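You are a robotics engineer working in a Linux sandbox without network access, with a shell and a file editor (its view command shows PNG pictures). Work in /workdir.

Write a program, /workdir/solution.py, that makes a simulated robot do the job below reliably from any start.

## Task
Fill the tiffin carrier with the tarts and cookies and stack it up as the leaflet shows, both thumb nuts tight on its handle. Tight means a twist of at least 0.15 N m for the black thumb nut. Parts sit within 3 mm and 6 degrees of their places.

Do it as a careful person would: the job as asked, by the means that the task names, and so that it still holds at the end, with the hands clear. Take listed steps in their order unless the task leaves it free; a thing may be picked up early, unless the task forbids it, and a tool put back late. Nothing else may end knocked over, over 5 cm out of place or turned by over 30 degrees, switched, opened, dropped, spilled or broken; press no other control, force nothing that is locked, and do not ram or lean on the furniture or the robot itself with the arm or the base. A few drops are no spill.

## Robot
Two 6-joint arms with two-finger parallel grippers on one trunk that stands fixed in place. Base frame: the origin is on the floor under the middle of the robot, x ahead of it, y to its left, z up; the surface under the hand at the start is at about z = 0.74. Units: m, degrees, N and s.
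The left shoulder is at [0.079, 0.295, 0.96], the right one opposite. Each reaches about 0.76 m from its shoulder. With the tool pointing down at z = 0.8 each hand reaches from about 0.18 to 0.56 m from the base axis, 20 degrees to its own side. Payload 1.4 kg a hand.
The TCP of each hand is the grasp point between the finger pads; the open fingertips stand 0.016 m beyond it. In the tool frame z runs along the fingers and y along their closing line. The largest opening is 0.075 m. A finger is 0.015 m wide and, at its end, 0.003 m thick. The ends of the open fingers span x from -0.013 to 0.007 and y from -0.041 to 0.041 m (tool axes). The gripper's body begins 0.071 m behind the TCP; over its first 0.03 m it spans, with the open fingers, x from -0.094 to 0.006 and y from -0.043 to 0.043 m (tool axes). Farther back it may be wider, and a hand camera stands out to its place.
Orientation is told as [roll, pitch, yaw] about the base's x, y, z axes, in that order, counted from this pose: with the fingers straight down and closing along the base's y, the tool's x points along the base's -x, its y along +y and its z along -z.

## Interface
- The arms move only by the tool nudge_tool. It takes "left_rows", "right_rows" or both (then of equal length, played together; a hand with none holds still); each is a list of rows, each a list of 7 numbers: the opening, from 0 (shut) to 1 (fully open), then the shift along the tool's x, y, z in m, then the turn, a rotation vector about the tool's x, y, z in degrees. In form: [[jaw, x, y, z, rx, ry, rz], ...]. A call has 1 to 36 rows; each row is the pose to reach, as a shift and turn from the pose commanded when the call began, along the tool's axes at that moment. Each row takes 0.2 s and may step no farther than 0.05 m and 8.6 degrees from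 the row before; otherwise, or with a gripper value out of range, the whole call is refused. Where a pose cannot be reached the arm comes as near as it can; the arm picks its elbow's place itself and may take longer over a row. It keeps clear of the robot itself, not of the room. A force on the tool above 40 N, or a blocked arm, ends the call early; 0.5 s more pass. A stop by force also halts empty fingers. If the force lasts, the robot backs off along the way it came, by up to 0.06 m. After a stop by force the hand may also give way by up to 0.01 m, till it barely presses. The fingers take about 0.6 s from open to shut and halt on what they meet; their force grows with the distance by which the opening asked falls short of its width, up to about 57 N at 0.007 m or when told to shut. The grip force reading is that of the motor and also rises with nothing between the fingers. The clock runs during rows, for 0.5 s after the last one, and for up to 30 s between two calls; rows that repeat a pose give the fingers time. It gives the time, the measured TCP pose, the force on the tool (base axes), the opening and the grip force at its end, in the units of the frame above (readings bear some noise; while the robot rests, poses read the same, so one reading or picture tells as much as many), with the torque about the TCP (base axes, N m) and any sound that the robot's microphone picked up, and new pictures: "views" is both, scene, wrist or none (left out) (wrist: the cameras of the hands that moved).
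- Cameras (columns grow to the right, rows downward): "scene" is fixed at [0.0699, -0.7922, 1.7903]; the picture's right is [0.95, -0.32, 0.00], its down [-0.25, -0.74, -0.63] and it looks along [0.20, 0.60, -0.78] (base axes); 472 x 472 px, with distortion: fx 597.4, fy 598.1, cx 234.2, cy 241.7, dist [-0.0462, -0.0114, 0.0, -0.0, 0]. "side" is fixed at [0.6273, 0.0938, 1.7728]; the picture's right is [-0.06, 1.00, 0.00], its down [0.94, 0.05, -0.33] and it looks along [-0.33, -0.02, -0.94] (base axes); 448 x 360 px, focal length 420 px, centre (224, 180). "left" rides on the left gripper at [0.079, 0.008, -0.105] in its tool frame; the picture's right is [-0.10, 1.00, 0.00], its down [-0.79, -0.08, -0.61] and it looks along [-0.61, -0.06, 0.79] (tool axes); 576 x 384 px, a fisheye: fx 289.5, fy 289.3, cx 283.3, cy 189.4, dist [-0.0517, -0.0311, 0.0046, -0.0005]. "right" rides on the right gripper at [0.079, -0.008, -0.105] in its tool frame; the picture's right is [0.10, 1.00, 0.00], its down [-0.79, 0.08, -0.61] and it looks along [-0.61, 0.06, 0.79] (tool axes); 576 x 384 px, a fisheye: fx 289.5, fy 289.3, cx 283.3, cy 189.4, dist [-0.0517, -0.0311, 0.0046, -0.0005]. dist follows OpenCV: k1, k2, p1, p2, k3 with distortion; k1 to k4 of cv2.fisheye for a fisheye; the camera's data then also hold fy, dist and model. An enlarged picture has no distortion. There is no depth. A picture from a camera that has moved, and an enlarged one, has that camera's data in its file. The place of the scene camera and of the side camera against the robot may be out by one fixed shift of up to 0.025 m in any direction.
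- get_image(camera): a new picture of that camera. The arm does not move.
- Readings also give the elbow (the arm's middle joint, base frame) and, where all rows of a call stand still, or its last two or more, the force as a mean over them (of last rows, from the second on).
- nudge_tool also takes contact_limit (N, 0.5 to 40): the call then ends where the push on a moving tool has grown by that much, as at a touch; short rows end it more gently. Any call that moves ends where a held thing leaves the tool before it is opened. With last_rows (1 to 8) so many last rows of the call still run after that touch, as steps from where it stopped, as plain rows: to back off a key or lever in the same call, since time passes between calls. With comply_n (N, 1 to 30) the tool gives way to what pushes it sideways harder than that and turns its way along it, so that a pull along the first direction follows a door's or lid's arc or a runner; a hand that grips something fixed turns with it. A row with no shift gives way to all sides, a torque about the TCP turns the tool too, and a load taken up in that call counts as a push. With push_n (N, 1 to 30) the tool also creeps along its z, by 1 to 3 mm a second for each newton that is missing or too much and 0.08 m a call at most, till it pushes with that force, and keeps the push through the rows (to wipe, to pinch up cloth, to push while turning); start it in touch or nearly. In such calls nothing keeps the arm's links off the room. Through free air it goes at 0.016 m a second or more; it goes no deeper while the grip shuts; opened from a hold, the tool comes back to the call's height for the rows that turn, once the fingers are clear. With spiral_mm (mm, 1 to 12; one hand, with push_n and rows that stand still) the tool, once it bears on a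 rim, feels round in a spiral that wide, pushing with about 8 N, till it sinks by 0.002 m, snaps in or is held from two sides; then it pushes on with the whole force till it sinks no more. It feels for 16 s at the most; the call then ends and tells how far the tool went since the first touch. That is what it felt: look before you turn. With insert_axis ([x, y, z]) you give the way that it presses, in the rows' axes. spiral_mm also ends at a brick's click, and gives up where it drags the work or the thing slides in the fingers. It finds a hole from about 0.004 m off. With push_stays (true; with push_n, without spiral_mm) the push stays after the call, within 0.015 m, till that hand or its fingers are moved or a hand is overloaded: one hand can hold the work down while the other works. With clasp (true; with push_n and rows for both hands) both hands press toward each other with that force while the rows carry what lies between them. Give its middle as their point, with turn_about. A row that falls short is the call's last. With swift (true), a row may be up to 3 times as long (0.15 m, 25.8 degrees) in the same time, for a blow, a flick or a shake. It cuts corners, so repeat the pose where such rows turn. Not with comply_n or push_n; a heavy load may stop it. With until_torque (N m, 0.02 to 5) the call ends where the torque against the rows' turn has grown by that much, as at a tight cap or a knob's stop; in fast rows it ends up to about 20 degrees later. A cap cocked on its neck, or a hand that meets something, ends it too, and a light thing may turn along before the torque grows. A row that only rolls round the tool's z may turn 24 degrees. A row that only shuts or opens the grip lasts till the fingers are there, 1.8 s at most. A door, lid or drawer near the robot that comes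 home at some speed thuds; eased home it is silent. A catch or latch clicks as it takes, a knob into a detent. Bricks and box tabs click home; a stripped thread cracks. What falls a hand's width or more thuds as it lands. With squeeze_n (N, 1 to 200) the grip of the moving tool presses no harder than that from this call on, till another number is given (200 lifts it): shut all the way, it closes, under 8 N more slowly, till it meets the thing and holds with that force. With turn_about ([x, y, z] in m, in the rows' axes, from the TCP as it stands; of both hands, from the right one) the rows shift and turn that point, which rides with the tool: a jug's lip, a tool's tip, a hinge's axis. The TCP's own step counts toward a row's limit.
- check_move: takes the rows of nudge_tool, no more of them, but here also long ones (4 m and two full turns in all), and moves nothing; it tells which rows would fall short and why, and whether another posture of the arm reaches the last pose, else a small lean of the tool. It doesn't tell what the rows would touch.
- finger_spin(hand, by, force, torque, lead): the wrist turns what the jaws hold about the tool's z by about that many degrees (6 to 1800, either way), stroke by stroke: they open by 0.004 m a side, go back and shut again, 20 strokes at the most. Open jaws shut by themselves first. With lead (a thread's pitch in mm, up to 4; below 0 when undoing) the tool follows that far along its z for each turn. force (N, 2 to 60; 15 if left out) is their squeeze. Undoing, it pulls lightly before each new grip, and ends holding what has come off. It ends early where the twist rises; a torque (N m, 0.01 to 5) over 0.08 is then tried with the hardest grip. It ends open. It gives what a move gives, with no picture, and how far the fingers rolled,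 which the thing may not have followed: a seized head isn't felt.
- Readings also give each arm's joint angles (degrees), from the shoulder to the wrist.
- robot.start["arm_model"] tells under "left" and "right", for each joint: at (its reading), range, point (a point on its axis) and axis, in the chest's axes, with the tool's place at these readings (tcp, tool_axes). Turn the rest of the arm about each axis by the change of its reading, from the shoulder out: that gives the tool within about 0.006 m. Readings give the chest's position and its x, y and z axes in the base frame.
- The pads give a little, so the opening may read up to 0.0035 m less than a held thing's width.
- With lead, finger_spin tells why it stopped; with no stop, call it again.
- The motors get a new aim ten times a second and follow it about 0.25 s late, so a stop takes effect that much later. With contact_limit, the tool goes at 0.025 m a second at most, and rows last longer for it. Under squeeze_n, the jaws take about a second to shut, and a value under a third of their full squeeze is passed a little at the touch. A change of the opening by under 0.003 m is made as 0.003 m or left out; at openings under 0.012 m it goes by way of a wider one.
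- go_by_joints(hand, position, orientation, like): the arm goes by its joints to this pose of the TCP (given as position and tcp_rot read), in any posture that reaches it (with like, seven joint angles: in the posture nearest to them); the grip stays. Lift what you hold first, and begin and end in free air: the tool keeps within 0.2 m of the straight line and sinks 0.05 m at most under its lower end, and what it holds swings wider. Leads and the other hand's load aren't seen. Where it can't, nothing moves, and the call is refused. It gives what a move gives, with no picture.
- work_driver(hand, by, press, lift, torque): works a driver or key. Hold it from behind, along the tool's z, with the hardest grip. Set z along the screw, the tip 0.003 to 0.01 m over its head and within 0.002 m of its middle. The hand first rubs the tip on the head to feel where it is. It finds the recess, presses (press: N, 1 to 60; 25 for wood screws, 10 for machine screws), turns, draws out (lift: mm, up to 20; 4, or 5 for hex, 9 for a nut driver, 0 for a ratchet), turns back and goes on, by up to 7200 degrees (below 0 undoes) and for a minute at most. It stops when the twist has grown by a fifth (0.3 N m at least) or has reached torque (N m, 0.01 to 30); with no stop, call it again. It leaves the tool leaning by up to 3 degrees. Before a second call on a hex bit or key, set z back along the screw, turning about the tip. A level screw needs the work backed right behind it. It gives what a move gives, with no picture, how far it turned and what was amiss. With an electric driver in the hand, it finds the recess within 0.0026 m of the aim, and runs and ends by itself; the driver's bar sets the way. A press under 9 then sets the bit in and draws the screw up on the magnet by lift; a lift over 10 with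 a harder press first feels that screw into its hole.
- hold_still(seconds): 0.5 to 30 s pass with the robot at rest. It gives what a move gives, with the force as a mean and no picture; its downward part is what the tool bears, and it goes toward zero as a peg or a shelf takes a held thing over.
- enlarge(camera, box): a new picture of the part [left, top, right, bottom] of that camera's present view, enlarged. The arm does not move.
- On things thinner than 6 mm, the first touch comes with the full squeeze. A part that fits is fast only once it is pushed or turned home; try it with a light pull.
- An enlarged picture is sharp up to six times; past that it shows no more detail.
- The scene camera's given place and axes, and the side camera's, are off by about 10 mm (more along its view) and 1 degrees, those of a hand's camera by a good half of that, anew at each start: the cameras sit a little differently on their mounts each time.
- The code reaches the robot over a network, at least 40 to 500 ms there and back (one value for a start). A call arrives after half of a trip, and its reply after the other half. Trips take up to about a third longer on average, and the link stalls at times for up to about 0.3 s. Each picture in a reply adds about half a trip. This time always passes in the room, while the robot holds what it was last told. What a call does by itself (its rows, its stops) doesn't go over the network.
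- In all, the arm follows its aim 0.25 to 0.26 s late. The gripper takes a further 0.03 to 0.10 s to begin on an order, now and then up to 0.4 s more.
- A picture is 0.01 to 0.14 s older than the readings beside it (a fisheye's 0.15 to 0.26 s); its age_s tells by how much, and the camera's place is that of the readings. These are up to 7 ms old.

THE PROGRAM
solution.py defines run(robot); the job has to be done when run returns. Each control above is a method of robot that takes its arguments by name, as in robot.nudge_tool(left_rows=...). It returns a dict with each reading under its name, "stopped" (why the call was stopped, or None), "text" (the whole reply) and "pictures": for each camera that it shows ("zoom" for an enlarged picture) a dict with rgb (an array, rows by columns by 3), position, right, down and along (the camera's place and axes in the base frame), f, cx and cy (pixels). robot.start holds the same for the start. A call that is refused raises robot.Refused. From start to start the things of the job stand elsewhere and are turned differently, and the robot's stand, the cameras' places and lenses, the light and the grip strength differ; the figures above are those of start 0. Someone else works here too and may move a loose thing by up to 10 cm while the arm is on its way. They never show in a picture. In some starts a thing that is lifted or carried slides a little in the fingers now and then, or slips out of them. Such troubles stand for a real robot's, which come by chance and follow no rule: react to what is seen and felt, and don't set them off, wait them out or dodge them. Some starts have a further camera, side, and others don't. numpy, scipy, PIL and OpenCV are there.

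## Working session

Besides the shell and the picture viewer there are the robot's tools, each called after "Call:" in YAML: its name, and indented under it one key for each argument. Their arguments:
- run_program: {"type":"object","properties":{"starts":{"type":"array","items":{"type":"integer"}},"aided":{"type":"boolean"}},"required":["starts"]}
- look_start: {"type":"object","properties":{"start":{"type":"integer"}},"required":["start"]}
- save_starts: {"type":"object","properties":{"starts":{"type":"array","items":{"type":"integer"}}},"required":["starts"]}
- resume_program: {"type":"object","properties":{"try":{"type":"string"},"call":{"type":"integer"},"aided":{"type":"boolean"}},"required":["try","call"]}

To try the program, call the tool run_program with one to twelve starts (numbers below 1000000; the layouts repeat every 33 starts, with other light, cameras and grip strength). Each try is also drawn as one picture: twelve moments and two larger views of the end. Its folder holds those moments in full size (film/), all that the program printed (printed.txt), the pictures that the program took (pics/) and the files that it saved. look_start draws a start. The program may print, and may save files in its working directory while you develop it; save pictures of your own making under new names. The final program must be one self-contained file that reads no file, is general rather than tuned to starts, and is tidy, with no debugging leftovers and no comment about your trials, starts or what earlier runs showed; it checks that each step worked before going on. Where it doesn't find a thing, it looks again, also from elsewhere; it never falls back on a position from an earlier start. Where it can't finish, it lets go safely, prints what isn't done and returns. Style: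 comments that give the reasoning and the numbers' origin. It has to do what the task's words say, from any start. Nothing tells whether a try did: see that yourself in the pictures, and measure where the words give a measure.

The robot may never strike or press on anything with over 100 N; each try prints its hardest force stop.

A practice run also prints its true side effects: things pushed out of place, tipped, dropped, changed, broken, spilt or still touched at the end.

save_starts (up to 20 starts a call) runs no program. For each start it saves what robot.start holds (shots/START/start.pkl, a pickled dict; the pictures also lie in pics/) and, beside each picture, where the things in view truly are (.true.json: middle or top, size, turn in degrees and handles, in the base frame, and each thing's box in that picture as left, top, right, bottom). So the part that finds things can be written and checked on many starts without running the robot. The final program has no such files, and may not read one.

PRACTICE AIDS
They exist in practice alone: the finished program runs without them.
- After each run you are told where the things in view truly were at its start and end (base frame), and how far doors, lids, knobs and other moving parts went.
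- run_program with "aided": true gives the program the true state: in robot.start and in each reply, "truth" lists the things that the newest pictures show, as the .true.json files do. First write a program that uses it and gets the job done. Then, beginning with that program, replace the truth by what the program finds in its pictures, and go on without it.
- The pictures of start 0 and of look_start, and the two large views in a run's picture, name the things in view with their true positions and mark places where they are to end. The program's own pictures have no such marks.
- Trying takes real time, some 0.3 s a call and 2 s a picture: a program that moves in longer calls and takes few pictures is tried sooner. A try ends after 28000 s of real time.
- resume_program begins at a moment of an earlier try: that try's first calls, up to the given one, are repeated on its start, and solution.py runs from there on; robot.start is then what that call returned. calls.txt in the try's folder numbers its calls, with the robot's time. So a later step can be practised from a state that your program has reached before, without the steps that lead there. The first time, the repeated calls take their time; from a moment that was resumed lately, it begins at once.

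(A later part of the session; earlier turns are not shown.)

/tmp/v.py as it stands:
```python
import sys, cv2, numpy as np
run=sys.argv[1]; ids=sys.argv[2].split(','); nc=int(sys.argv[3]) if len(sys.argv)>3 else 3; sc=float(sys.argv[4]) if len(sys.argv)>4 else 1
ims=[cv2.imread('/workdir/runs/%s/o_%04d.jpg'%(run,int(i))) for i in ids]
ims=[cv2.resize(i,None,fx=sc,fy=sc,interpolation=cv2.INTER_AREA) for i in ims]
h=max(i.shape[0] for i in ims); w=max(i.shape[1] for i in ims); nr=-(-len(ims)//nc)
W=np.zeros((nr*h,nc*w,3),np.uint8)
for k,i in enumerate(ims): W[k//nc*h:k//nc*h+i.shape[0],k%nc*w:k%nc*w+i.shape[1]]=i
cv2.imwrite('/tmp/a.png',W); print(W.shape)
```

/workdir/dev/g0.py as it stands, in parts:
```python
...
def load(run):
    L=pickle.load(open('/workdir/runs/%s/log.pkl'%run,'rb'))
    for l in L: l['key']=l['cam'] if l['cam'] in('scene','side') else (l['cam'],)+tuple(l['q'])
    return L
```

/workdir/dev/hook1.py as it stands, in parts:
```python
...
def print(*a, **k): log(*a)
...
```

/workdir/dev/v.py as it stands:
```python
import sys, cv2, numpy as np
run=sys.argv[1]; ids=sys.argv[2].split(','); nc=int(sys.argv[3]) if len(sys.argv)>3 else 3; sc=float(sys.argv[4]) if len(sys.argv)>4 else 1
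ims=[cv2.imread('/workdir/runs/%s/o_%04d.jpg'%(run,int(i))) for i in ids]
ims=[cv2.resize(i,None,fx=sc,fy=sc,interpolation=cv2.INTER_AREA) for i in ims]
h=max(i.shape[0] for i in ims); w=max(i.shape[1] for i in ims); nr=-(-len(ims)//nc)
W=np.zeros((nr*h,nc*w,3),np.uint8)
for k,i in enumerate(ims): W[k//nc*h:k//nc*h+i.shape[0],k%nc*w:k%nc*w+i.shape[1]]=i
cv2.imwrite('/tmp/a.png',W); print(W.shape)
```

```bash
cd /workdir; grep -h "^RES\|^VAR" runs/040_start13/log.txt | head -50 | cut -c1-130; ls runs/040_start13; cat dev/x20.py | sed -n 18,40p
```

```text
VAR B pineapple 377.5 43.7 743.8 right
RES B 4.0s 33.1/0.0 29.0/0.4 26.4/1.9!
RES B 3.8s 32.4/0.1 29.3/0.6 25.9/2.1! again 25.9/2.8
RES B 3.7s 32.9/0.2 30.0/0.2 26.2/2.5!
RES B 3.7s 32.2/0.0 29.3/0.5 25.7/3.1! again 25.7/3.0
RES B 3.7s 32.6/0.1 29.8/0.0 26.2/2.5!
RES B 4.0s 32.2/0.0 29.3/0.6 26.4/1.7! again 26.4/1.2
RES B 3.9s 32.4/0.0 29.5/0.4 25.9/2.3! up 25.9/2.4 down 25.9/2.3
RES B 3.9s 33.1/0.1 30.0/0.1 26.4/2.1! again 26.4/2.2
RES B 3.8s 32.4/0.1 29.3/0.4 25.9/2.7!
RES B 3.9s 32.9/0.1 29.8/0.5 26.2/1.4! again 26.2/2.6
RES B 4.5s 32.2/0.0 29.3/0.2 26.9/0.1
RES B 4.1s 32.9/0.1 29.8/0.0 26.9/0.2 again 26.9/0.1
RES B 4.1s 32.9/0.0 29.8/0.1 26.9/0.0
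RES B 3.9s 32.9/0.0 29.8/0.1 26.9/0.0 again 26.9/0.0 up 26.9/0.1 down 26.9/0.1
VAR H cashew 248.1 -85.8 746.3 left
RES H 2.6s 31.0/0.2 26.4/2.0!
RES H 3.2s 31.2/0.1 26.6/1.9 again 26.6/1.6
RES H 2.6s 30.7/0.0 24.7/3.7!
RES H 2.6s 30.7/0.0 25.2/3.1! again 25.2/3.2
RES H 2.7s 31.2/0.0 26.4/1.9!
RES H 3.0s 31.4/0.0 26.6/1.9 again 26.6/1.8
RES H 2.5s 30.7/0.1 25.2/3.2! up 25.2/2.4 down 25.2/2.3
RES H 3.2s 31.2/0.0 26.6/2.1 again 26.6/1.4
RES H 2.6s 30.7/0.0 24.7/3.3!
RES H 2.5s 30.7/0.0 25.2/3.4! again 25.2/3.0
RES H 2.6s 31.2/0.1 26.4/1.9!
RES H 3.2s 31.4/0.1 26.6/1.7 again 26.6/2.1
RES H 2.6s 30.7/0.0 25.2/2.8!
RES H 2.7s 31.2/0.1 26.4/1.9! again 26.4/2.0 up 26.4/1.9 down 26.4/2.1
VAR C chocolate 593.2 -72.3 743.8 right
RES C 3.3s 25.9/2.1!
RES C 3.5s 26.4/1.8! again 26.4/1.7
RES C 3.2s 25.9/2.4!
RES C 3.4s 25.9/2.1! again 25.9/1.7
RES C 3.3s 26.4/1.8!
RES C 3.2s 25.9/2.0! again 25.9/2.7
RES C 3.4s 25.2/2.7! up 25.2/3.2 down 25.2/2.7
RES C 3.5s 25.7/2.2! again 25.7/2.7
RES C 3.0s 26.2/1.8!
RES C 3.3s 26.4/1.5! again 26.4/1.7
RES C 3.2s 25.9/1.8!
RES C 3.3s 25.4/2.8! again 25.4/3.2
RES C 3.0s 25.9/1.7!
RES C 3.3s 25.2/3.3! again 25.2/3.1 up 25.2/2.5 down 25.2/2.6
VAR E chocolate 616.5 -6.0 745.7 right
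RES E 2.8s 30.2/0.0 27.6/1.5!
RES E 2.5s 30.5/0.1 27.1/0.5! again 27.1/0.0
RES E 2.9s 30.0/0.1 27.1/0.1
RES E 2.8s 30.0/0.0 27.1/0.1 again 27.1/0.1
calls.log
calls.txt
ck_0034.pkl
film
film.png
log.txt
o_0036.jpg
o_0038.jpg
o_0110.jpg
o_0112.jpg
o_0170.jpg
o_0172.jpg
o_0218.jpg
o_0220.jpg
o_0279.jpg
o_0281.jpg
o_0325.jpg
o_0327.jpg
pics
printed.txt
solution.py
        log('BODY', yaw, tilt, '%.4f' % b, 'my clearance %.4f' % Gripper.at(.0375).clearance(T, BODY), 'margin %.1f' % L.margin(T), why[40:130])
    # position grips
    for xy, target, sq, ramp in (((.555, -.18), 26.3, 200, 0), ((.538, -.037), 26.3, 3, 0), ((.23, -.247), 26.3, 200, 1), ((.548, .03), 25.8, 200, 1)):
        t = min(J.loose, key=lambda t: norm(pos(t.T)[:2] - xy)); t.examined = True
        m = [m for m in J.takes(t, t.T) if m.arm.side == 'right'][0]; arm, g = m.arm, m.grasp; t.T = m.start
        J.go(arm, raised(t.T @ g.T, CLOSE), g.opening)
        for k in range(5):
            if not J.look_at_part(arm, t): log('lost'); break
            P = t.T @ g.T; arm.follow([P], pace=.01, shake=True, rest=0); out = []
            if ramp: arm.grip(.032, rows=2, squeeze_n=sq)
            arm.grip(target * MM, rows=3, squeeze_n=sq); out.append(st(arm))
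            arm.follow([raised(P, .03)], pace=.01); out.append('up ' + st(arm))
            u = t.at(raised(t.T, .03)); out.append('seen %s' % refit(u, arm.look(u.corners(.01)), [3, 3, 3, 3, 3, 3], None))
            arm.follow([raised(P, -.003)], pace=.005, shake=True); out.append('press ' + st(arm))
            arm.follow([raised(P, .001)], pace=.005); arm.grip(g.opening); out.append(st(arm))
            arm.follow([raised(P, CLOSE)], pace=.01, rest=0)
            log('RES', target, sq, ramp, t.name, ' '.join(out))
        arm.follow([raised(arm.T, .04)])
    # the camera's height: come down beside a pastry with a flat hand
    t = min(J.loose, key=lambda t: norm(pos(t.T)[:2] - [.625, -.089])); t.examined = True
    for tilt in (56, 62):
        P = flat([.63, -.125, TABLE], 17) @ Grasp((0, 0, 13.4), 0, tilt, 5.5, 0, 0).T
        log('clear', Gripper.at(.041).clearance(P, J.balls()), Gripper.at(.041).lowest(P) - TABLE, R.margin(P))
```

```bash
cd /workdir; cat > /tmp/gr3.py <<'E'
import glob,re,numpy as np,pickle
rows=pickle.load(open('/tmp/gr.pkl','rb'))
cache={}
for r in rows:
    d,n,side=r[7],r[8],r[10]
    if d not in cache:
        C=[]
        for l in open('runs/%s/calls.log'%d):
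            m=re.match(r'(\d+) (\w+) rows (\d+) pos \[(.*?)\] rot \[(.*?)\] F \[(.*?)\] w (\S+) gf (\S+)',l)
            if m: C.append((int(m[1]),m[2],float(m[7]),float(m[8]),eval(m[6])))
        cache[d]=C
    seq=[]
    for c in cache[d]:
        if c[0]>=n and c[1]==side:
            if c[2]>31 or c[2]<5: break
            seq.append(c)
    if seq and max(c[2] for c in seq)-min(c[2] for c in seq)>0.9 or seq and seq[0][2]<23:
        print(d,n,r[9][:4],'lean',r[6],'w0',r[3],'dur',r[2],' '.join('%.1f/%.1f'%c[2:4] for c in seq[:9]))
E
python /tmp/gr3.py | cut -c1-170
```

```text
043_start68 550 pine lean 0 w0 34.8 dur 2.3 26.5/1.1 26.5/2.1 26.5/1.7 26.5/1.2 26.5/1.4 26.4/1.5 26.5/2.4 26.4/2.0 26.5/1.7
043_start69 560 pine lean 0 w0 35.2 dur 2.3 26.5/1.7 23.3/5.5 23.3/5.5 23.3/4.8 23.3/5.6 23.3/5.4 23.3/5.4 23.3/5.3 23.2/5.1
043_start70 157 pine lean 0 w0 42.0 dur 2.3 27.3/1.2 27.3/1.2 27.3/1.4 27.3/1.1 27.3/1.5 27.3/0.8 27.3/0.7 27.3/1.1 27.3/0.8
043_start70 244 pine lean 0 w0 34.5 dur 2.0 27.8/2.0 23.6/6.2 23.6/5.6 23.6/6.3 23.6/6.4 23.6/6.2 23.6/6.0 21.5/6.0 21.5/6.3
043_start70 486 choc lean 1 w0 41.8 dur 2.4 27.0/1.1 27.0/1.3 27.0/1.4 27.0/0.8 27.0/0.9 27.0/0.6 27.0/1.2 27.0/1.6 27.0/0.8
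043_start74 860 cash lean 2 w0 41.8 dur 2.4 27.0/1.3 27.0/1.8 27.0/1.6 27.0/0.8 27.0/1.5 27.0/1.4 27.0/1.4 27.0/1.3 27.0/1.4
043_start78 451 pine lean 0 w0 35.8 dur 2.2 27.2/1.3 27.2/0.9 27.2/1.2 27.2/1.4 27.2/2.0 27.2/0.9 27.2/1.5 27.2/0.6 27.2/1.1
043_start83 303 pine lean 0 w0 36.0 dur 2.1 27.3/1.3 27.3/1.2 27.3/1.5 27.3/1.4 27.3/0.9 27.3/0.8 27.3/0.8 27.3/1.6 24.0/5.0
043_start83 934 pine lean 82 w0 42.0 dur 2.4 27.0/1.3 27.0/1.0 27.0/1.8 27.0/1.8 27.0/1.0 24.0/4.3
043_start88 243 pine lean 0 w0 35.0 dur 2.7 22.4/12.7 21.8/5.0 21.8/4.4 21.8/4.4 21.8/4.8 21.8/4.5 21.8/4.6 21.8/4.9 21.8/4.9
043_start88 359 pine lean 0 w0 35.7 dur 2.3 26.9/0.8 26.9/0.9 27.2/0.9 26.9/0.8 26.9/0.9 27.2/1.1 27.2/1.3 27.2/0.7 27.2/1.3
043_start88 499 pine lean 0 w0 35.0 dur 2.9 20.7/13.1 20.4/5.9 20.4/5.9 20.4/5.9 20.4/6.1 20.4/5.6 20.4/5.8
043_start88 524 pine lean 0 w0 35.4 dur 2.2 26.9/1.2 23.1/4.7 23.1/5.2 23.1/4.6 23.1/5.3 23.1/4.4 23.1/5.0 23.1/4.1 23.5/4.6
043_start88 686 choc lean 1 w0 41.1 dur 2.3 25.2/2.8 22.4/4.8 22.4/5.6 22.4/4.5 22.4/5.3 22.4/5.4 22.4/5.5 22.4/6.0 22.4/5.3
043_start88 800 choc lean 0 w0 35.7 dur 2.9 23.1/17.8 21.8/5.8 21.8/5.9 21.8/5.4 21.8/5.0 21.8/4.8 21.8/5.0 21.8/5.6 21.8/5.2
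043_start88 826 choc lean 0 w0 36.0 dur 2.8 22.8/5.8 20.4/6.5 20.4/5.9 20.4/5.9 20.4/6.2 20.4/5.8 20.4/5.8 20.4/5.3 20.4/6.3
043_start88 870 choc lean 26 w0 35.7 dur 2.7 23.5/1.0 20.1/5.2 20.1/6.1 20.1/5.7 20.1/5.7 20.1/5.3 20.1/5.2 20.1/4.3 20.4/5.5
043_start88 917 choc lean 19 w0 35.4 dur 2.3 22.1/3.1 22.1/2.7 22.1/3.4 20.1/5.4 20.1/5.9 20.1/5.5 20.1/5.7 20.1/5.9 20.1/6.0
043_start92 274 pine lean 0 w0 36.0 dur 2.2 27.2/1.4 27.2/1.4 27.2/1.0 27.2/1.1 27.2/1.2 27.2/1.2 27.2/1.2 27.2/1.4 27.2/1.4
043_start92 728 choc lean 0 w0 36.0 dur 2.6 27.4/1.0 22.4/5.7 22.4/5.6 22.4/5.8 22.4/5.1 22.4/5.4 22.4/5.3 22.4/5.8 22.4/5.2
043_start92 805 choc lean 1 w0 42.0 dur 2.4 22.8/4.0 23.0/4.5 23.0/4.3 23.0/4.6 23.0/4.6 23.0/4.4 23.0/4.3 23.0/4.4 23.0/4.7
043_start92 875 choc lean 1 w0 41.0 dur 2.3 25.2/1.5 25.2/1.8 25.2/1.5 25.2/1.3 25.2/1.5 25.2/1.4 25.2/1.4 25.2/1.7 25.2/1.4
043_start98 466 pine lean 0 w0 35.6 dur 2.2 26.9/1.6 26.9/1.2 26.9/1.3 26.9/1.2 26.9/1.5 26.9/1.2 26.9/1.1 22.7/6.5 22.7/6.5
043_start98 1009 cash lean 0 w0 35.0 dur 2.4 24.8/3.8 23.0/15.4 21.5/5.2 9.5/0.0
043_start98 1147 cash lean 0 w0 35.6 dur 3.3 21.1/19.2 21.1/5.7 21.1/6.4 21.1/6.0 21.1/6.5 21.1/5.9 21.1/6.5 21.1/5.9 21.1/5.9
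047_start101 222 pine lean 0 w0 41.3 dur 2.3 25.0/3.0 23.1/6.3 23.1/6.0 23.1/6.6 23.1/6.6 23.1/6.7 23.1/6.0 23.1/6.9 23.1/6.2
047_start102 815 cash lean 0 w0 36.2 dur 2.9 27.4/0.9 27.4/0.6 27.4/1.2 27.4/1.2 27.4/1.5 27.4/1.3 27.4/1.2 27.4/1.3 27.4/1.3
047_start102 1155 cash lean 1 w0 35.6 dur 2.9 22.5/6.2 22.5/5.9 22.5/5.5 22.5/5.9 22.5/6.2 22.5/6.0 22.5/6.1 22.5/5.7 22.5/6.2
047_start104 289 pine lean 81 w0 40.7 dur 2.1 24.3/3.7 22.8/14.3 18.6/5.8 18.6/6.5
047_start104 322 pine lean 81 w0 40.7 dur 3.1 18.6/5.6 18.6/5.8 18.6/6.2 18.6/6.1 18.6/6.3 18.6/5.7
047_start104 354 pine lean 80 w0 40.7 dur 2.3 19.8/3.9 19.8/3.8 19.8/3.7 19.8/4.1 19.8/4.6 19.8/4.3
047_start104 396 pine lean 2 w0 41.4 dur 2.6 20.1/2.6 20.1/3.6 20.1/3.5 20.1/3.3 20.1/3.4 20.1/3.5 20.1/3.8 20.1/3.3 20.1/4.0
047_start104 461 pine lean 0 w0 36.1 dur 3.0 20.1/6.4 19.8/6.1 19.8/6.3 19.8/6.4 19.8/6.3 19.8/6.0 19.8/6.4 19.8/5.9 19.8/6.6
047_start104 636 choc lean 26 w0 41.0 dur 2.7 22.0/11.4 20.9/6.1 20.9/5.7 20.9/4.7 20.9/5.8 20.9/5.6 20.9/5.8 20.9/5.5 20.9/6.0
047_start110 1698 cash lean 0 w0 34.8 dur 2.4 21.1/3.9
047_start111 479 pine lean 0 w0 36.0 dur 2.8 23.4/10.4 22.1/4.8 22.1/5.4 22.1/5.7 22.1/5.4 22.1/5.4 22.1/5.2 22.1/5.0 22.1/4.9
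047_start116 239 pine lean 20 w0 41.4 dur 2.9 22.6/15.8 20.7/6.0 20.7/5.7 20.7/5.8 20.7/5.9 20.7/5.8
047_start116 543 pine lean 0 w0 35.9 dur 6.7 26.6/3.1 6.7/0.0
047_start126 131 pine lean 0 w0 41.4 dur 2.3 26.6/1.6 26.6/1.5 22.8/7.4 22.0/5.1 22.0/4.9 22.0/5.1 22.0/5.1 22.0/5.2
047_start126 334 choc lean 1 w0 41.4 dur 2.3 26.6/1.2 26.6/0.8 12.9/0.1
```

```bash
cd /workdir; grep -n "'J'\|'J1'\|'P1'\|'S1'\|'S2'\|def rows" -A0 runs/041_start13/solution.py | cut -c1-220; for v in J J1 P1 S1 S2; do echo "== $v"; grep -h "^RES $v " runs/041_start13/log.txt runs/041_start9/log.txt | cut -d' ' -f3- | tr '\n' ';' | cut -c1-900; echo; done
```

```text
2219:    CUR['J'] = J; return J
--
2232:def N(): return CUR['J'].arms[0].robot.n
--
2240:    tr = CUR['J'].arms[0].robot.last.get('truth'); C = CUR['J'].carrier
--
2294:    def rows(arm, ws, jig=0.0, **k):
--
2300:        log('EMPTY', rows(a, [41.4] * 2), 'A1', rows(a, [26.4]), rows(a, [41.4] * 2), 'J1', rows(a, [26.4], jig=(-1) ** k * .6), 'small', rows(a, [23.2], jig=(-1) ** (k + 1) * .6), rows(a, [21.2]), rows(a, [20.2]))
--
2302:        'S1': lambda a, k: [rows(a, [0] * 3, squeeze_n=1)],
2303:        'S2': lambda a, k: [rows(a, [0] * 3, squeeze_n=2)],
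2304:        'P1': lambda a, k: [rows(a, [26.4] * 3, squeeze_n=1.5)],
2305:        'J': lambda a, k: [rows(a, [26.4] * 4, jig=.6, squeeze_n=200)],
2306:        'J1': lambda a, k: [rows(a, [26.4], jig=.6 * (-1) ** k, squeeze_n=200)],
== J
26.4/1.8!@1.2;26.6/1.4@1.5;26.2/0.2!@1.1;26.2/0.1@1.5;26.2/0.0@1.5;26.2/0.3@1.5;26.2/0.1@1.5;26.2/0.1@1.5 up 26.2/0.0 down 26.2/0.0;26.2/0.1@1.5;26.2/0.1@1.5;26.2/0.1@1.5;26.2/0.1@1.4;26.2/0.1@1.6;26.2/0.1@1.5;26.2/0.0@1.5;26.2/0.1@1.5 up 26.2/0.0 down 26.2/0.1;26.2/0.1@1.5;26.2/0.1@1.4;26.2/0.2@1.5;26.2/0.1@1.5;26.2/0.0@1.5;26.2/0.1@1.5;26.2/0.1@1.5;26.2/0.1@1.5 up 26.2/0.1 down 26.2/0.0;26.4/2.5!@1.7;26.6/1.8@1.5;25.2/3.9!@1.7;26.4/1.6!@1.7;26.6/1.6@1.5;25.2/3.2!@1.1;26.4/1.5!@1.7;26.9/1.8@1.5 up 26.9/1.6 down 26.9/1.3;25.4/2.8!@1.1;26.9/1.8@1.5;25.4/2.8!@1.2;26.9/1.6@1.5;25.7/2.7!@1.1;25.2/3.4!@1.7;26.4/2.0!@1.7;26.6/2.0@1.5 up 26.6/1.9 down 26.6/1.8;25.0/3.4!@1.7;26.4/2.0!@1.2;26.6/1.7@1.5;25.0/3.1!@1.1;26.4/2.4!@1.2;26.6/1.7@1.5;24.7/3.6!@1.1;25.9/2.7!@1.5 up 25.9/2.5 down 25.9/2.9;26.2/1.3!@1.2;25.7/2.4!@1.1;25.1/2.6!@1.1;25.1/3.4!@1.6;25.1/3.8@1.4;26.2/1.9!@1.1;25.7/2.4@1.5;25.1/3

== J1
26.4/2.0!@1.3;24.2/6.4!@1.2;26.6/0.0@0.9;26.6/0.1@1.4;26.6/0.1@0.9;26.6/0.1@1.4;26.6/0.2@1.4;26.6/0.0@1.4 up 26.6/0.0 down 26.6/0.1;26.6/0.1@1.4;26.6/0.0@1.4;26.6/0.0@1.4;26.6/0.0@1.4;26.6/0.0@0.9;26.6/0.1@1.4;26.6/0.1@1.3;26.6/0.0@0.9 up 26.6/0.0 down 26.6/0.1;26.6/0.1@1.4;26.6/0.1@1.4;26.6/0.1@1.3;26.6/0.1@1.4;26.6/0.0@1.4;26.6/0.1@0.9;26.6/0.1@0.9;26.6/0.1@1.4 up 26.6/0.1 down 26.6/0.1;26.6/1.2@0.9;25.2/3.2!@1.1;26.4/1.1!@1.3;26.9/1.6@1.4;25.4/3.8!@1.0;26.6/1.4@0.9;25.0/3.5!@1.6;26.4/2.2!@1.1 up 26.4/2.1 down 26.4/2.3;26.4/1.5!@1.3;26.2/0.1!@1.7;26.2/0.1@1.4;26.2/0.0@1.4;26.2/0.0@1.4;26.2/0.2@1.4;26.2/0.0@0.9;26.2/0.0@0.9 up 26.2/0.1 down 26.2/0.9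;26.2/0.4@1.4;26.4/0.3@0.9;26.4/0.5@1.4;26.4/0.4@1.4;26.4/0.8@0.9;26.4/0.3@1.4;26.4/0.5@1.4;26.4/0.2@1.4 up 26.4/0.1 down 26.4/0.0;25.4/2.9!@1.6;25.4/2.5!@1.6;25.7/2.6!@1.6;25.4/2.7!@1.6;25.1/1.8!@1.6;25.1/2.4!@1.6;26.2/1.0@1.4;26.5/1.0@0.9 u

== P1
19.2/8.0!@1.9;25.9/0.1@2.3;25.0/0.1@2.1;25.0/0.2@2.1;25.0/0.2@2.1;25.9/0.1@1.9;25.0/0.0@2.2;25.9/0.0@1.9 up 25.9/0.1 down 25.9/0.1;25.0/0.0@2.1;25.9/0.1@1.9;25.0/0.0@2.0;25.9/0.1@2.3;25.0/0.0@2.0;25.0/0.0@2.1;25.9/0.1@1.9;25.0/0.0@2.1 up 25.0/0.1 down 25.0/0.1;25.0/0.0@2.1;25.0/0.0@2.1;25.0/0.1@2.0;25.9/0.1@2.1;25.9/0.2@1.9;25.0/0.1@2.1;25.0/0.1@2.1;25.9/0.1@2.1 up 25.9/0.1 down 25.9/0.2;26.6/0.0!@2.7;25.7/0.1@2.0;25.7/0.0@2.1;26.6/0.1@1.9;26.4/0.1@1.8;25.4/0.0@2.1;25.4/0.1@2.1;26.4/0.1@2.2 up 26.4/0.0 down 26.4/0.2;26.6/0.0@1.9;26.6/0.1@2.3;25.7/0.0@2.1;25.7/0.1@2.1;25.7/0.0@2.1;25.7/0.0@2.1;26.4/0.0@1.9;25.4/0.0@2.0 up 25.4/0.0 down 25.4/0.1;25.4/0.1@2.3;25.4/0.1@2.1;25.4/0.2@2.0;26.4/0.0@1.9;25.4/0.1@2.1;25.4/0.0@2.0;26.4/0.1@1.9;25.4/0.0@2.1 up 25.4/0.0 down 25.4/0.1;28.1/0.6@2.1;26.2/0.9!@2.4;27.0/1.7!@2.2;24.6/4.2!@2.3;25.4/3.4!@2.1;26.7/2.0!@2.2;25.4/2.5!@2.1;27.3/1.3!@2.1 up 27.0

== S1
28.1/0.4@2.0;28.3/0.6@2.1;28.3/0.3@2.0;25.9/2.1@2.1;28.1/0.9@2.1;28.3/0.9@2.0;28.3/0.3@2.1;28.3/0.4@2.1 up 28.3/0.7 down 28.3/0.6;28.6/0.2@2.1;24.0/5.1@2.6;28.1/0.7@2.1;28.3/1.2@2.1;28.3/0.4@2.1;28.6/0.5@2.1;28.6/0.4@2.1;25.2/3.1@2.6 up 25.2/2.7 down 25.2/2.9;28.3/0.8@2.1;28.3/0.4@2.1;28.6/0.8@2.1;24.0/4.3@2.6;28.3/0.9@2.1;28.3/0.9@2.1;28.3/0.5@2.1;28.6/1.1@2.1 up 28.6/0.5 down 24.7/3.5;25.2/2.8@2.6;28.3/0.6@2.1;28.3/0.2@2.1;28.3/0.5@2.1;28.3/0.3@2.1;25.0/3.3@2.5;28.3/0.8@2.1;25.7/2.9@2.2 up 25.7/2.4 down 25.7/3.0;26.9/1.1@2.1;28.1/1.6@2.0;28.3/1.0@2.1;28.3/0.5@2.1;28.3/0.4@2.0;24.2/4.8@2.7;28.3/1.3@2.1;22.6/14.6@2.9 up 20.9/5.7 down 20.9/6.0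;25.2/0.9@2.3;25.2/0.8@2.3;21.1/5.1@2.9;23.5/2.0@2.4;21.1/4.7@2.9;23.5/1.9@2.3;23.8/1.9@2.5;22.3/3.3@2.3 up 22.3/3.3 down 22.3/3.3;28.1/0.5@2.0;23.5/5.4@2.6;25.1/2.9@2.1;24.0/4.9@2.5;28.1/0.5@2.1;25.7/2.2@2.3;25.1/3.1@2.1;26.5/2.0@2.2 up 26.5/2.3 dow

== S2
27.1/1.6@2.3;24.7/3.5@2.1;27.1/1.4@2.1;26.6/2.1@2.1;26.9/1.3@2.0;25.4/3.4@2.3;25.2/3.1@2.1;25.0/3.3@2.1 up 25.0/3.3 down 25.0/3.6;25.4/3.3@2.1;26.9/1.5@2.0;25.4/2.6@2.1;25.2/3.4@2.1;25.0/3.7@2.1;25.4/3.2@2.0;25.2/3.9@2.1;25.0/3.7@2.1 up 25.0/3.4 down 25.0/3.9;25.4/3.7@2.2;25.2/3.5@2.1;25.0/3.1@2.1;25.4/3.0@2.0;26.9/1.8@2.1;25.4/2.9@2.1;26.9/1.9@2.1;25.4/2.9@2.1 up 25.4/2.7 down 25.4/2.5;25.0/3.7@2.1;24.7/4.0@2.1;27.1/1.7@2.1;24.7/3.2@2.1;25.4/2.7@2.1;25.2/3.0@2.1;24.7/3.1@2.1;25.4/2.8@2.1 up 25.4/3.0 down 25.4/2.9;26.9/1.7@2.0;25.4/2.8@2.1;25.2/3.2@2.1;25.0/3.4@2.0;25.4/2.3@2.1;26.9/2.0@2.1;24.7/3.9@2.1;25.2/3.0@2.1 up 25.4/3.1 down 25.4/3.4;26.9/1.7@2.3;27.1/1.6@2.3;26.6/2.0@2.2;25.2/3.8@2.1;26.6/1.7@1.9;26.9/1.7@2.1;25.7/2.3@1.9;26.9/1.6@2.1 up 26.9/1.6 down 26.9/1.9;25.1/3.5@2.0;24.8/3.6@2.1;25.4/3.1@2.1;25.1/3.4@2.0;24.8/3.8@2.1;25.4/2.8@2.1;27.0/1.8@2.2;25.4/2.6@2.1 up 25.4/2.9 down
```

```bash
cd /workdir; sed -n '977,1030p' runs/047_start104/log.txt | cut -c1-260; python dev/v.py 047_start104 1220,1224,1226,1229 4 0.7
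```

```text
===== start_nut [] 1194
 1194 pick nut at 279.8 207.2 740.0 lean 0 left cost 1.1 yaw 30 tilt 0 -> 441.0 185.3 854.4 lean 0 yaw -23 tilt 0
   1198 examine nut doubt 0.01 -> nut lean 0 score 0.74 lead 0.21 d 1.3 -0.6 -0.4 (0.4s)
 1198 pick nut at 281.1 206.6 739.6 lean 0 left cost 1.0 yaw 30 tilt 0 -> 441.0 185.3 854.4 lean 0 yaw 22 tilt -0
   1201 fit nut 0.78 d -0.5 -0.0 -0.3 -0.0 -0.1 0.0
   1204 fit nut 0.74 d 1.2 0.6 -1.5 0.3 0.0 -0.0
   1206 fit nut 0.74 d -0.0 -0.0 0.2 0.2 -0.2 0.0
   1207 grip 0.0 -> 22.8 F 27.6
   1209 fit nut 0.77 d 1.1 -0.3 -0.2 0.0 -0.1 -0.0
      in hand -0.3 -0.0 -0.2 0.1 -0.1 0.2
   1213 fit base 0.68 d -0.6 3.5 0.2 0.0 -0.1 0.1
   1213 fit nut 0.68 d 1.2 0.4 -1.7 -0.0 0.1 -0.0
      in hand -1.6 -0.2 1.5 0.1 -0.1 0.2
       TRUE base [0.413, 0.132] 67.0 offs 1.1 0.8 0.8 2.2 0.8 1.3 2.2 1.3 0.8 2.2 0.3 1.5
   1218 fit base 0.66 d -0.2 0.2 -0.3 0.0 0.0 0.0
   1218 fit nut 0.69 d 0.3 0.2 -0.6 -0.0 0.1 -0.0
      in hand -2.0 -0.1 2.0 0.1 -0.1 0.2
       TRUE base [0.413, 0.132] 67.0 offs 1.1 0.8 0.8 2.2 0.8 1.3 2.2 1.3 0.8 2.2 0.3 1.5
      misses -0.3 -0.0 3.5
   1220 fit base 0.66 d 0.2 -0.6 -0.3 0.1 0.0 -0.1
   1220 fit nut 0.69 d 0.2 0.0 -0.2 -0.0 0.1 -0.0
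      in hand -2.2 -0.2 2.2 0.1 -0.1 0.2
       TRUE base [0.413, 0.132] 67.0 offs 1.1 0.8 0.8 2.2 0.8 1.3 2.2 1.3 0.8 2.2 0.3 1.5
      misses -0.3 -0.2 -4.7
   1225 fit base 0.66 d 0.4 0.2 -0.2 0.0 0.0 0.0
   1225 fit nut 0.68 d 0.0 0.1 -0.2 -0.0 0.1 -0.0
      in hand -2.3 -0.1 2.5 0.1 -0.1 0.2
       TRUE base [0.413, 0.132] 67.0 offs 1.1 0.8 0.8 2.2 0.8 1.3 2.2 1.3 0.8 2.2 0.3 1.5
      misses -0.4 -0.1 -4.9
  [1226 nudge_tool] heard: thud
   1226 grip 30.7 -> 30.8 F 0.0
   1229 fit base 0.66 d -1.0 0.1 0.7 -0.0 0.0 -0.0
   1229 fit nut 0.11 d -0.1 -0.1 -3.6 0.0 -0.0 -0.0  FAILED
      nut left 118.00 carrier 414.2 127.2 742.8 -0.0 -0.0 -112.6 TRUE base [0.413, 0.132] 67.0 offs 1.1 0.8 0.8 2.2 0.8 1.3 2.2 1.3 0.8 2.2 0.3 1.5
Setback with putting on the nuts: the nut did not stay on its rod.
===== recover [] 1229
 stock 414.2 127.2 -110.0 nut 272.0 256.0 740.0 0.02; cashew 602.0 602.0 740.0 0.77; cashew 574.0 656.0 740.0 0.34; chocolate 764.0 -438.0 740.0 0.39
   1272 fit base 0.71 d 0.8 -0.3 2.9 -0.0 -0.2 -2.6
   1272 fit nut 0.14 d -0.3 -0.1 -5.3 0.0 -0.0 -0.0  FAILED
      nut left 118.00 carrier 415.0 126.9 742.9 0.2 0.1 -112.6 TRUE base [0.413, 0.132] 67.0 offs 1.1 0.8 0.8 2.2 0.8 1.3 2.2 1.3 0.8 2.2 0.3 1.5
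   1277 fit base 0.66 d -0.1 -2.4 0.3 -0.6 -0.1 0.0
   1277 fit nut 0.78 d -0.4 -0.5 -0.9 0.0 -0.0 0.0
      nut right 116.79 carrier 414.9 124.6 743.2 0.3 -0.5 -112.5 TRUE base [0.413, 0.132] 67.0 offs 1.1 0.8 0.8 2.2 0.8 1.3 2.2 1.3 0.8 2.2 0.3 1.5
===== start_nut [] 1277
 1277 pick nut at 272.0 256.0 740.0 lean 0 left cost 1.0 yaw -15 tilt 0 -> 440.1 186.7 854.5 lean 1 yaw -23 tilt 0
   1281 examine nut doubt 0.02 -> nut lean 1 score 0.69 lead 0.02 d 3.6 -0.1 -6.7 (0.8s)
   1286 examine nut doubt 0.02 -> nut lean 1 score 0.71 lead 0.07 d 1.1 2.2 -6.3 (0.6s)
   1291 examine nut doubt 0.02 -> nut lean 6 score 0.67 lead 0.03 d 2.9 -3.1 -7.7 (0.8s)
Setback with putting on the nuts: no hand can bring the nut to its place.
===== recover [] 1291
 stock 414.9 126.6 -112.5 nut 272.0 256.0 740.0 0.00; cashew 602.0 602.0 740.0 0.76; chocolate 766.0 -424.0 740.0 0.32
   1334 fit base 0.73 d -0.0 -0.5 2.7 -0.2 -0.3 -0.1
   1334 fit nut 0.14 d -0.2 -0.1 -4.7 0.0 -0.0 -0.0  FAILED
      nut left 118.00 carrier 414.9 126.0 742.7 0.4 -0.1 -112.6 TRUE base [0.413, 0.132] 67.0 offs 1.1 0.8 0.8 2.2 0.8 1.3 2.2 1.3 0.8 2.2 0.3 1.5[ WARN:0@0.010] global loadsave.cpp:275 findDecoder imread_('/workdir/runs/047_start104/o_1224.jpg'): can't open/read file: check file path/integrity
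[ WARN:0@0.010] global loadsave.cpp:275 findDecoder imread_('/workdir/runs/047_start104/o_1226.jpg'): can't open/read file: check file path/integrity
Traceback (most recent call last):
  File "/workdir/dev/v.py", line 4, in <module>
    ims=[cv2.resize(i,None,fx=sc,fy=sc,interpolation=cv2.INTER_AREA) for i in ims]
         ~~~~~~~~~~^^^^^^^^^^^^^^^^^^^^^^^^^^^^^^^^^^^^^^^^^^^^^^^^^
cv2.error: OpenCV(4.12.0) /io/opencv/modules/imgproc/src/resize.cpp:4208: error: (-215:Assertion failed) !ssize.empty() in function 'resize'
```

```bash
cd /workdir; python dev/v.py 047_start104 1209,1213,1218,1220,1225,1229,1281,1291 4 0.62; awk '$1>=1207 && $1<=1228' runs/047_start104/calls.log | grep -v follow | cut -c1-140
```

```text
(714, 1428, 3)
1207 left rows 3 pos [0.2794, 0.21, 0.7616] rot [-2.1, -0.7, 30.2] F [-0.2, 0.3, 1.1] w 22.8 gf 27.6 {'squeeze_n': 30}
1208 left rows 8 pos [0.2792, 0.21, 0.8066] rot [-2.0, -0.6, 30.2] F [0.1, -0.1, -1.1] w 22.8 gf 28.0 
1210 left rows 8 pos [0.2801, 0.21, 0.9557] rot [-2.0, -0.6, 30.3] F [-0.2, -0.4, -1.7] w 22.8 gf 28.6 
1211 left rows 9 pos [0.4445, 0.1861, 0.9631] rot [-2.8, -1.3, 22.2] F [-3.8, 0.2, -2.4] w 22.8 gf 28.0 
1212 left rows 14 pos [0.4396, 0.1889, 0.9018] rot [-2.1, -0.5, 22.2] F [2.1, 0.0, 0.2] w 22.8 gf 27.4 
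1214 left rows 10 pos [0.4378, 0.1897, 0.9082] rot [-2.3, -0.8, 22.4] F [-0.1, 0.4, -0.4] w 22.8 gf 26.9 
1215 left rows 10 pos [0.4361, 0.1907, 0.903] rot [-1.6, -0.8, 22.3] F [-0.6, 0.1, -0.2] w 22.8 gf 27.0 
1216 left rows 12 pos [0.4371, 0.1896, 0.8959] rot [-2.1, -0.9, 22.3] F [1.0, -0.7, 0.2] w 22.8 gf 27.5 
1217 left rows 10 pos [0.4368, 0.1904, 0.896] rot [-2.2, -0.8, 22.4] F [-0.9, 0.1, -1.0] w 22.8 gf 27.4 
1219 left rows 20 pos [0.4367, 0.1899, 0.8876] rot [-2.2, -0.9, 22.3] F [-1.1, 0.7, 0.9] w 22.8 gf 27.6 
1221 left rows 4 pos [0.4373, 0.1905, 0.8871] rot [-2.3, -0.9, 22.4] F [2.3, 0.1, 4.4] w 22.8 gf 27.8 
1226 left rows 3 pos [0.4364, 0.1904, 0.8845] rot [-2.3, -1.0, 22.4] F [0.4, 0.2, 0.6] w 30.8 gf 0.0 
1227 left rows 16 pos [0.437, 0.19, 0.9274] rot [-2.3, -0.9, 22.1] F [-0.9, 0.3, -1.3] w 30.8 gf 0.1 
```

View /tmp/a.png

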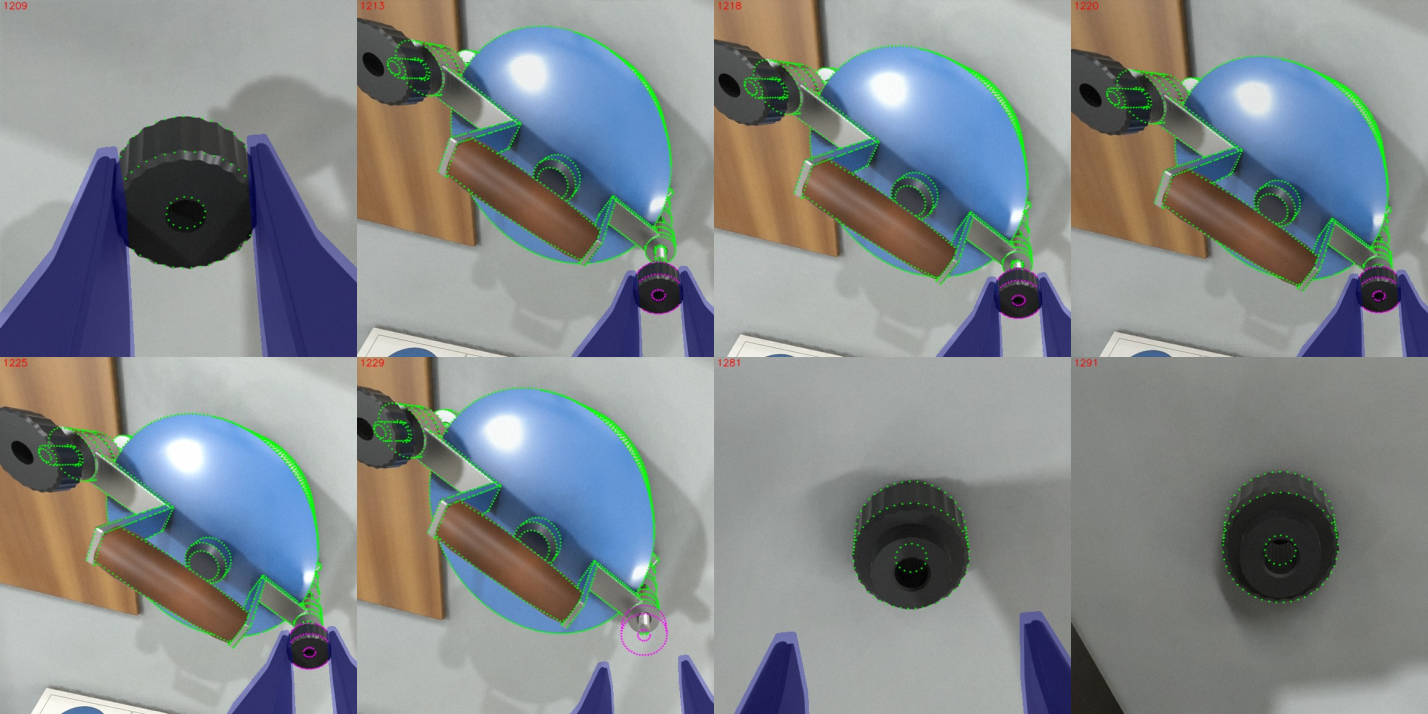

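```bash
cd /workdir; grep -n "=====\|Setback\|heard\|stopped\|left the" runs/047_start110/log.txt | cut -c1-170 | sed -n 1,60p
```

```text
1:===== first_survey [] 0
3:===== seat_base [] 41
4:===== stack ['green'] 41
53:===== put_in ['pineapple'] 83
77:===== put_in ['pineapple'] 114
81:Setback with the four pineapple pastries: the pineapple is not at its place.
82:===== recover [] 124
84:===== review [] 166
93:===== put_in ['pineapple'] 174
125:===== put_in ['pineapple'] 215
157:===== put_in ['pineapple'] 258
189:===== review [] 298
204:===== stack ['yellow'] 307
258:===== put_in ['chocolate'] 355
286:===== put_in ['chocolate'] 384
318:===== put_in ['chocolate'] 419
342:===== put_in ['chocolate'] 447
395:===== review [] 553
410:===== stack ['pink'] 563
417:  [578 nudge_tool] heard: thud | stopped in row 7 (left hand): the held thing left the tool; the commanded pose is now the measured one
418:Setback with the pink tier: the pink slipped in the fingers.
419:===== recover [] 578
423:===== review [] 620
438:===== stack ['pink'] 628
442:Setback with the pink tier: the pink is not at its place.
443:===== recover [] 634
445:===== review [] 675
460:===== stack ['pink'] 683
464:Setback with the pink tier: the pink is not at its place.
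465:===== recover [] 690
470:Setback with the pink tier: the pink does not sit in its place.
471:===== recover [] 727
473:===== review [] 769
488:===== stack ['pink'] 777
492:Setback with the pink tier: the pink is not at its place.
493:===== recover [] 784
495:===== review [] 825
510:===== stack ['pink'] 833
514:Setback with the pink tier: the pink is not at its place.
515:===== recover [] 840
520:===== review [] 877
535:===== put_in ['cashew'] 884
552:Setback with the four cashew pastries: the fingers did not close on the cashew.
553:===== recover [] 901
555:===== review [] 944
570:===== put_in ['cashew'] 952
603:===== put_in ['cashew'] 977
630:Setback with the four cashew pastries: the right hand fell short of its goal.
631:===== recover [] 1009
640:===== review [] 1063
653:===== put_in ['cashew'] 1071
670:Setback with the four cashew pastries: the fingers did not close on the cashew.
671:===== recover [] 1086
673:===== review [] 1121
686:===== put_in ['cashew'] 1129
707:Setback with the four cashew pastries: the fingers did not close on the cashew.
708:===== recover [] 1149
710:===== review [] 1190
723:===== put_in ['cashew'] 1198
728:Setback with the four cashew pastries: no hand can bring the cashew to its place.
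```

```bash
cd /workdir; sed -n '77,83p;410,422p;438,444p;460,470p;515,519p' runs/047_start110/log.txt | cut -c1-330; ls runs/047_start110 | grep "^o_06[23]\|^o_057\|^o_087\|^o_072" | tr '\n' ' '
```

```text
===== put_in ['pineapple'] 114
 114 pick pineapple at 569.2 -73.2 740.0 lean 0 right cost 7.9 yaw 42 tilt 20 -> 464.4 -67.0 755.3 lean 0 yaw -34 tilt 20
   119 examine pineapple doubt 0.05 -> chocolate lean 155 score -0.30 lead 0.00 d -2.4 10.6 10.0 (0.9s)
   124 examine pineapple doubt 0.05 -> chocolate lean 178 score -0.20 lead 0.09 d -11.9 -13.6 5.4 (0.8s)
Setback with the four pineapple pastries: the pineapple is not at its place.
===== recover [] 124
 stock 444.0 -48.0 90.0 yellow 308.0 120.0 740.0 0.00; pink 484.0 266.0 740.0 0.00; lid 510.0 122.0 740.0 0.00; handle 286.0 -34.0 740.0 0.00; chocolate 554.0 -264.0 740.0 0.08; pineapple 364.0 -406.0 740.0 0.10; nut 206.0 -32.0 740.0 0.06; chocolate 324.0 -118.0 740.0 0.18; nut 356.0 -114.0 740.0 0.03; pineapple 524.0 -124.0 74
===== stack ['pink'] 563
 563 pick pink at 484.0 266.0 740.0 lean 0 left cost 1.9 yaw 85 tilt 26 -> 441.7 -46.9 812.3 lean 0 yaw -1 tilt 26
   569 fit pink 0.67 d -0.0 1.3 2.9 0.3 -0.1 0.0
   572 fit pink 0.67 d -0.2 0.1 -0.3 0.3 -0.0 0.0
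   574 grip 0.0 -> 1.9 F 59.0
   577 fit pink 0.70 d 0.2 1.0 -0.6 -0.1 0.1 0.3
      in hand -0.1 0.4 0.3 -0.0 0.1 -0.1
  [578 nudge_tool] heard: thud | stopped in row 7 (left hand): the held thing left the tool; the commanded pose is now the measured one
Setback with the pink tier: the pink slipped in the fingers.
===== recover [] 578
   579 grip 0.0 -> 0.0 F 41.2
   580 grip 9.0 -> 10.0 F 0.1
 stock 444.0 -48.0 90.0 pink 510.0 166.0 740.0 0.00; handle 286.0 -32.0 740.0 0.00; nut 356.0 -114.0 740.0 0.02; nut 208.0 -32.0 740.0 0.05; cashew 298.0 -396.0 740.0 0.07; cashew 220.0 -196.0 740.0 0.03; cashew 242.0 -398.0 740.0 0.08; cashew 204.0 -280.0 740.0 0.06; cashew 560.0 410.0 740.0 0.81; chocolate 660.0 -96.0 740.0 0.
===== stack ['pink'] 628
 628 pick pink at 510.0 166.0 740.0 lean 0 left cost 2.6 yaw -83 tilt 32 -> 441.6 -46.9 812.6 lean 0 yaw -1 tilt 32
   633 fit pink 0.32 d -1.1 -0.7 0.3 -0.2 0.1 -2.1  FAILED
   633 fit pink 0.32 d -1.1 -0.8 0.3 -0.2 0.1 -2.2  FAILED
Setback with the pink tier: the pink is not at its place.
===== recover [] 634
 stock 444.0 -48.0 90.0 pink 508.0 164.0 740.0 0.00; lid 508.0 116.0 740.0 0.00; handle 286.0 -32.0 740.0 0.00; nut 356.0 -114.0 740.0 0.03; nut 206.0 -32.0 740.0 0.04; cashew 298.0 -396.0 740.0 0.06; cashew 202.0 -282.0 740.0 0.06; cashew 220.0 -196.0 740.0 0.04; cashew 242.0 -398.0 740.0 0.08; cashew 560.0 410.0 740.0 0.75; ch
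===== stack ['pink'] 683
 683 pick pink at 508.0 164.0 740.0 lean 0 left cost 1.8 yaw -80 tilt 26 -> 441.7 -47.3 812.2 lean 0 yaw -1 tilt 26
   689 fit pink 0.32 d 2.3 0.8 -1.7 -0.4 -0.5 -4.0  FAILED
   689 fit pink 0.32 d 2.3 0.7 -1.7 -0.4 -0.5 -4.1  FAILED
Setback with the pink tier: the pink is not at its place.
===== recover [] 690
 stock 445.6 -47.2 90.0 handle 286.0 -32.0 740.0 0.00; nut 356.0 -114.0 740.0 0.02; nut 208.0 -32.0 740.0 0.03; cashew 220.0 -196.0 740.0 0.04; cashew 204.0 -282.0 740.0 0.04; cashew 242.0 -396.0 740.0 0.06; cashew 300.0 -398.0 740.0 0.09; chocolate 728.0 600.0 740.0 0.40; cashew 492.0 572.0 740.0 0.29; lid 508.0 116.0 740.0 0.2
   727 fit base 0.43 d -3.7 -0.2 -0.0 0.2 0.3 -1.7
   727 fit base 0.71 d 0.0 -0.0 0.4 -0.0 -0.1 0.1
   727 fit pink 0.32 d 0.0 0.0 -0.4 0.4 0.6 -0.6  FAILED
Setback with the pink tier: the pink does not sit in its place.
===== recover [] 840
 stock 445.1 -47.1 87.5 handle 288.0 -32.0 740.0 0.00; nut 356.0 -114.0 740.0 0.03; nut 208.0 -32.0 740.0 0.03; cashew 220.0 -196.0 740.0 0.04; cashew 200.0 -280.0 740.0 0.04; cashew 300.0 -396.0 740.0 0.06; cashew 242.0 -398.0 740.0 0.06; chocolate 726.0 598.0 740.0 0.39; cashew 582.0 570.0 740.0 0.29; cashew 492.0 572.0 740.0 
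   877 fit base 0.44 d -3.0 -0.5 -0.2 0.2 0.2 1.0
   877 fit base 0.74 d -0.1 -0.1 0.2 -0.1 -0.0 0.1
   877 fit pink 0.35 d 0.2 0.2 -0.4 -0.0 1.1 0.4
o_0572.jpg o_0577.jpg o_0624.jpg o_0625.jpg o_0626.jpg o_0627.jpg o_0628.jpg o_0633.jpg o_0727.jpg o_0877.jpg 
```

```bash
cd /workdir; python dev/v.py 047_start110 577,633,877 3 0.85
```

```text
(490, 1470, 3)
```

View /tmp/a.png

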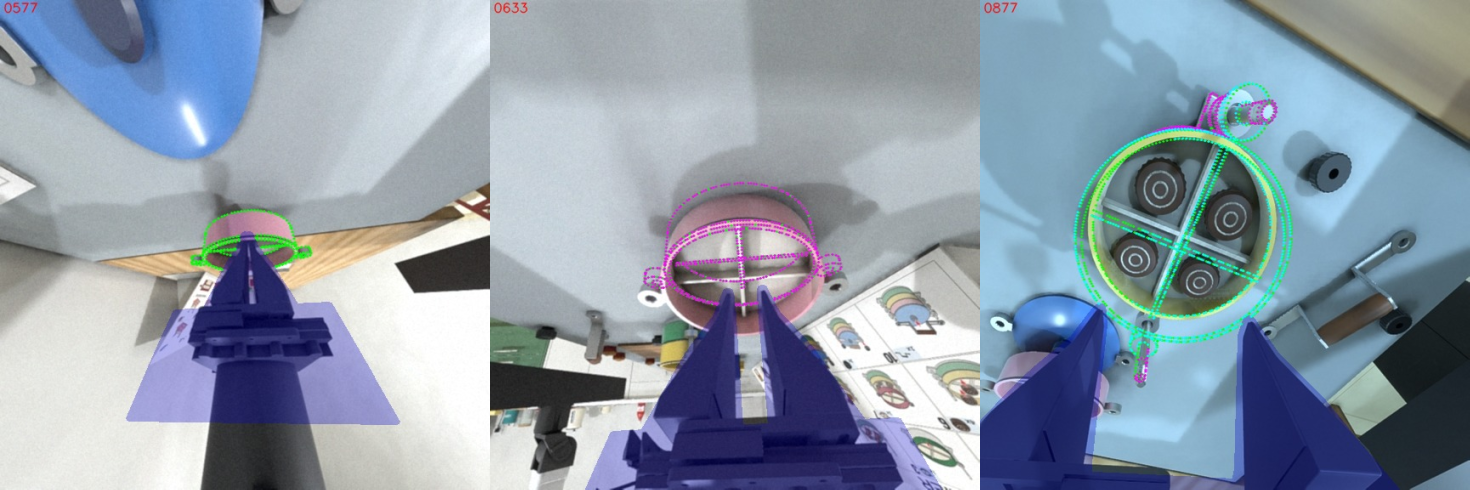

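```bash
cd /workdir; grep -H "slipped in\|no longer in the hand" runs/03[5-9]_*/log.txt runs/04[3-7]_*/log.txt | sed 's/runs.//; s/.log.txt:Setback with//' | cut -c1-120; grep -n "=====\|Setback" runs/047_start111/log.txt | tail -32 | cut -c1-110 | tr '\n' ' '
```

```text
039_start33 the yellow tier: the yellow slipped in the fingers.
039_start41 the four pineapple pastries: the pineapple slipped in the fingers.
039_start41 the four pineapple pastries: the pineapple slipped in the fingers.
043_start69 the four pineapple pastries: the pineapple slipped in the fingers.
043_start83 the four pineapple pastries: the pineapple slipped in the fingers.
043_start98 the four cashew pastries: the cashew slipped in the fingers.
047_start110 the pink tier: the pink slipped in the fingers.
047_start110 the four cashew pastries: the cashew slipped in the fingers.
047_start111 the four pineapple pastries: the pineapple slipped in the fingers.
047_start116 the four pineapple pastries: the pineapple is no longer in the hand.
047_start116 the four pineapple pastries: the pineapple is no longer in the hand.
047_start122 the lid: the lid slipped in the fingers.
047_start122 the lid: the lid slipped in the fingers.
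047_start125 the pink tier: the pink slipped in the fingers.
047_start125 the handle: the handle slipped in the fingers.
047_start126 the four chocolate pastries: the chocolate slipped in the fingers.
047_start131 the four pineapple pastries: the pineapple slipped in the fingers.
702:===== put_in ['cashew'] 995 734:===== put_in ['cashew'] 1040 762:===== put_in ['cashew'] 1078 798:===== review [] 1140 813:===== put_in ['cashew'] 1147 850:===== review [] 1187 865:===== stack ['lid'] 1194 909:===== stack ['handle'] 1240 957:===== start_nut [] 1295 995:===== start_nut [] 1333 1109:Setback with putting on the nuts: the nut would not go onto the rods. 1110:===== recover [] 1430 1124:===== start_nut [] 1491 1253:Setback with putting on the nuts: the nut would not go onto the rods. 1254:===== recover [] 1614 1268:===== start_nut [] 1674 1397:Setback with putting on the nuts: the nut would not go onto the rods. 1398:===== recover [] 1802 1412:===== start_nut [] 1856 1576:Setback with putting on the nuts: the nut would not go onto the rods. 1577:===== recover [] 2012 1591:===== start_nut [] 2073 1740:Setback with putting on the nuts: the nut would not go onto the rods. 1741:===== recover [] 2216 1755:===== start_nut [] 2278 1914:Setback with putting on the nuts: the nut would not go onto the rods. 1915:===== recover [] 2431 1929:===== start_nut [] 2485 2088:Setback with putting on the nuts: the nut would not go onto the rods. 2089:===== recover [] 2631 2103:===== start_nut [] 2693 2267:Setback with putting on the nuts: the nut would not go onto the rods. 
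```

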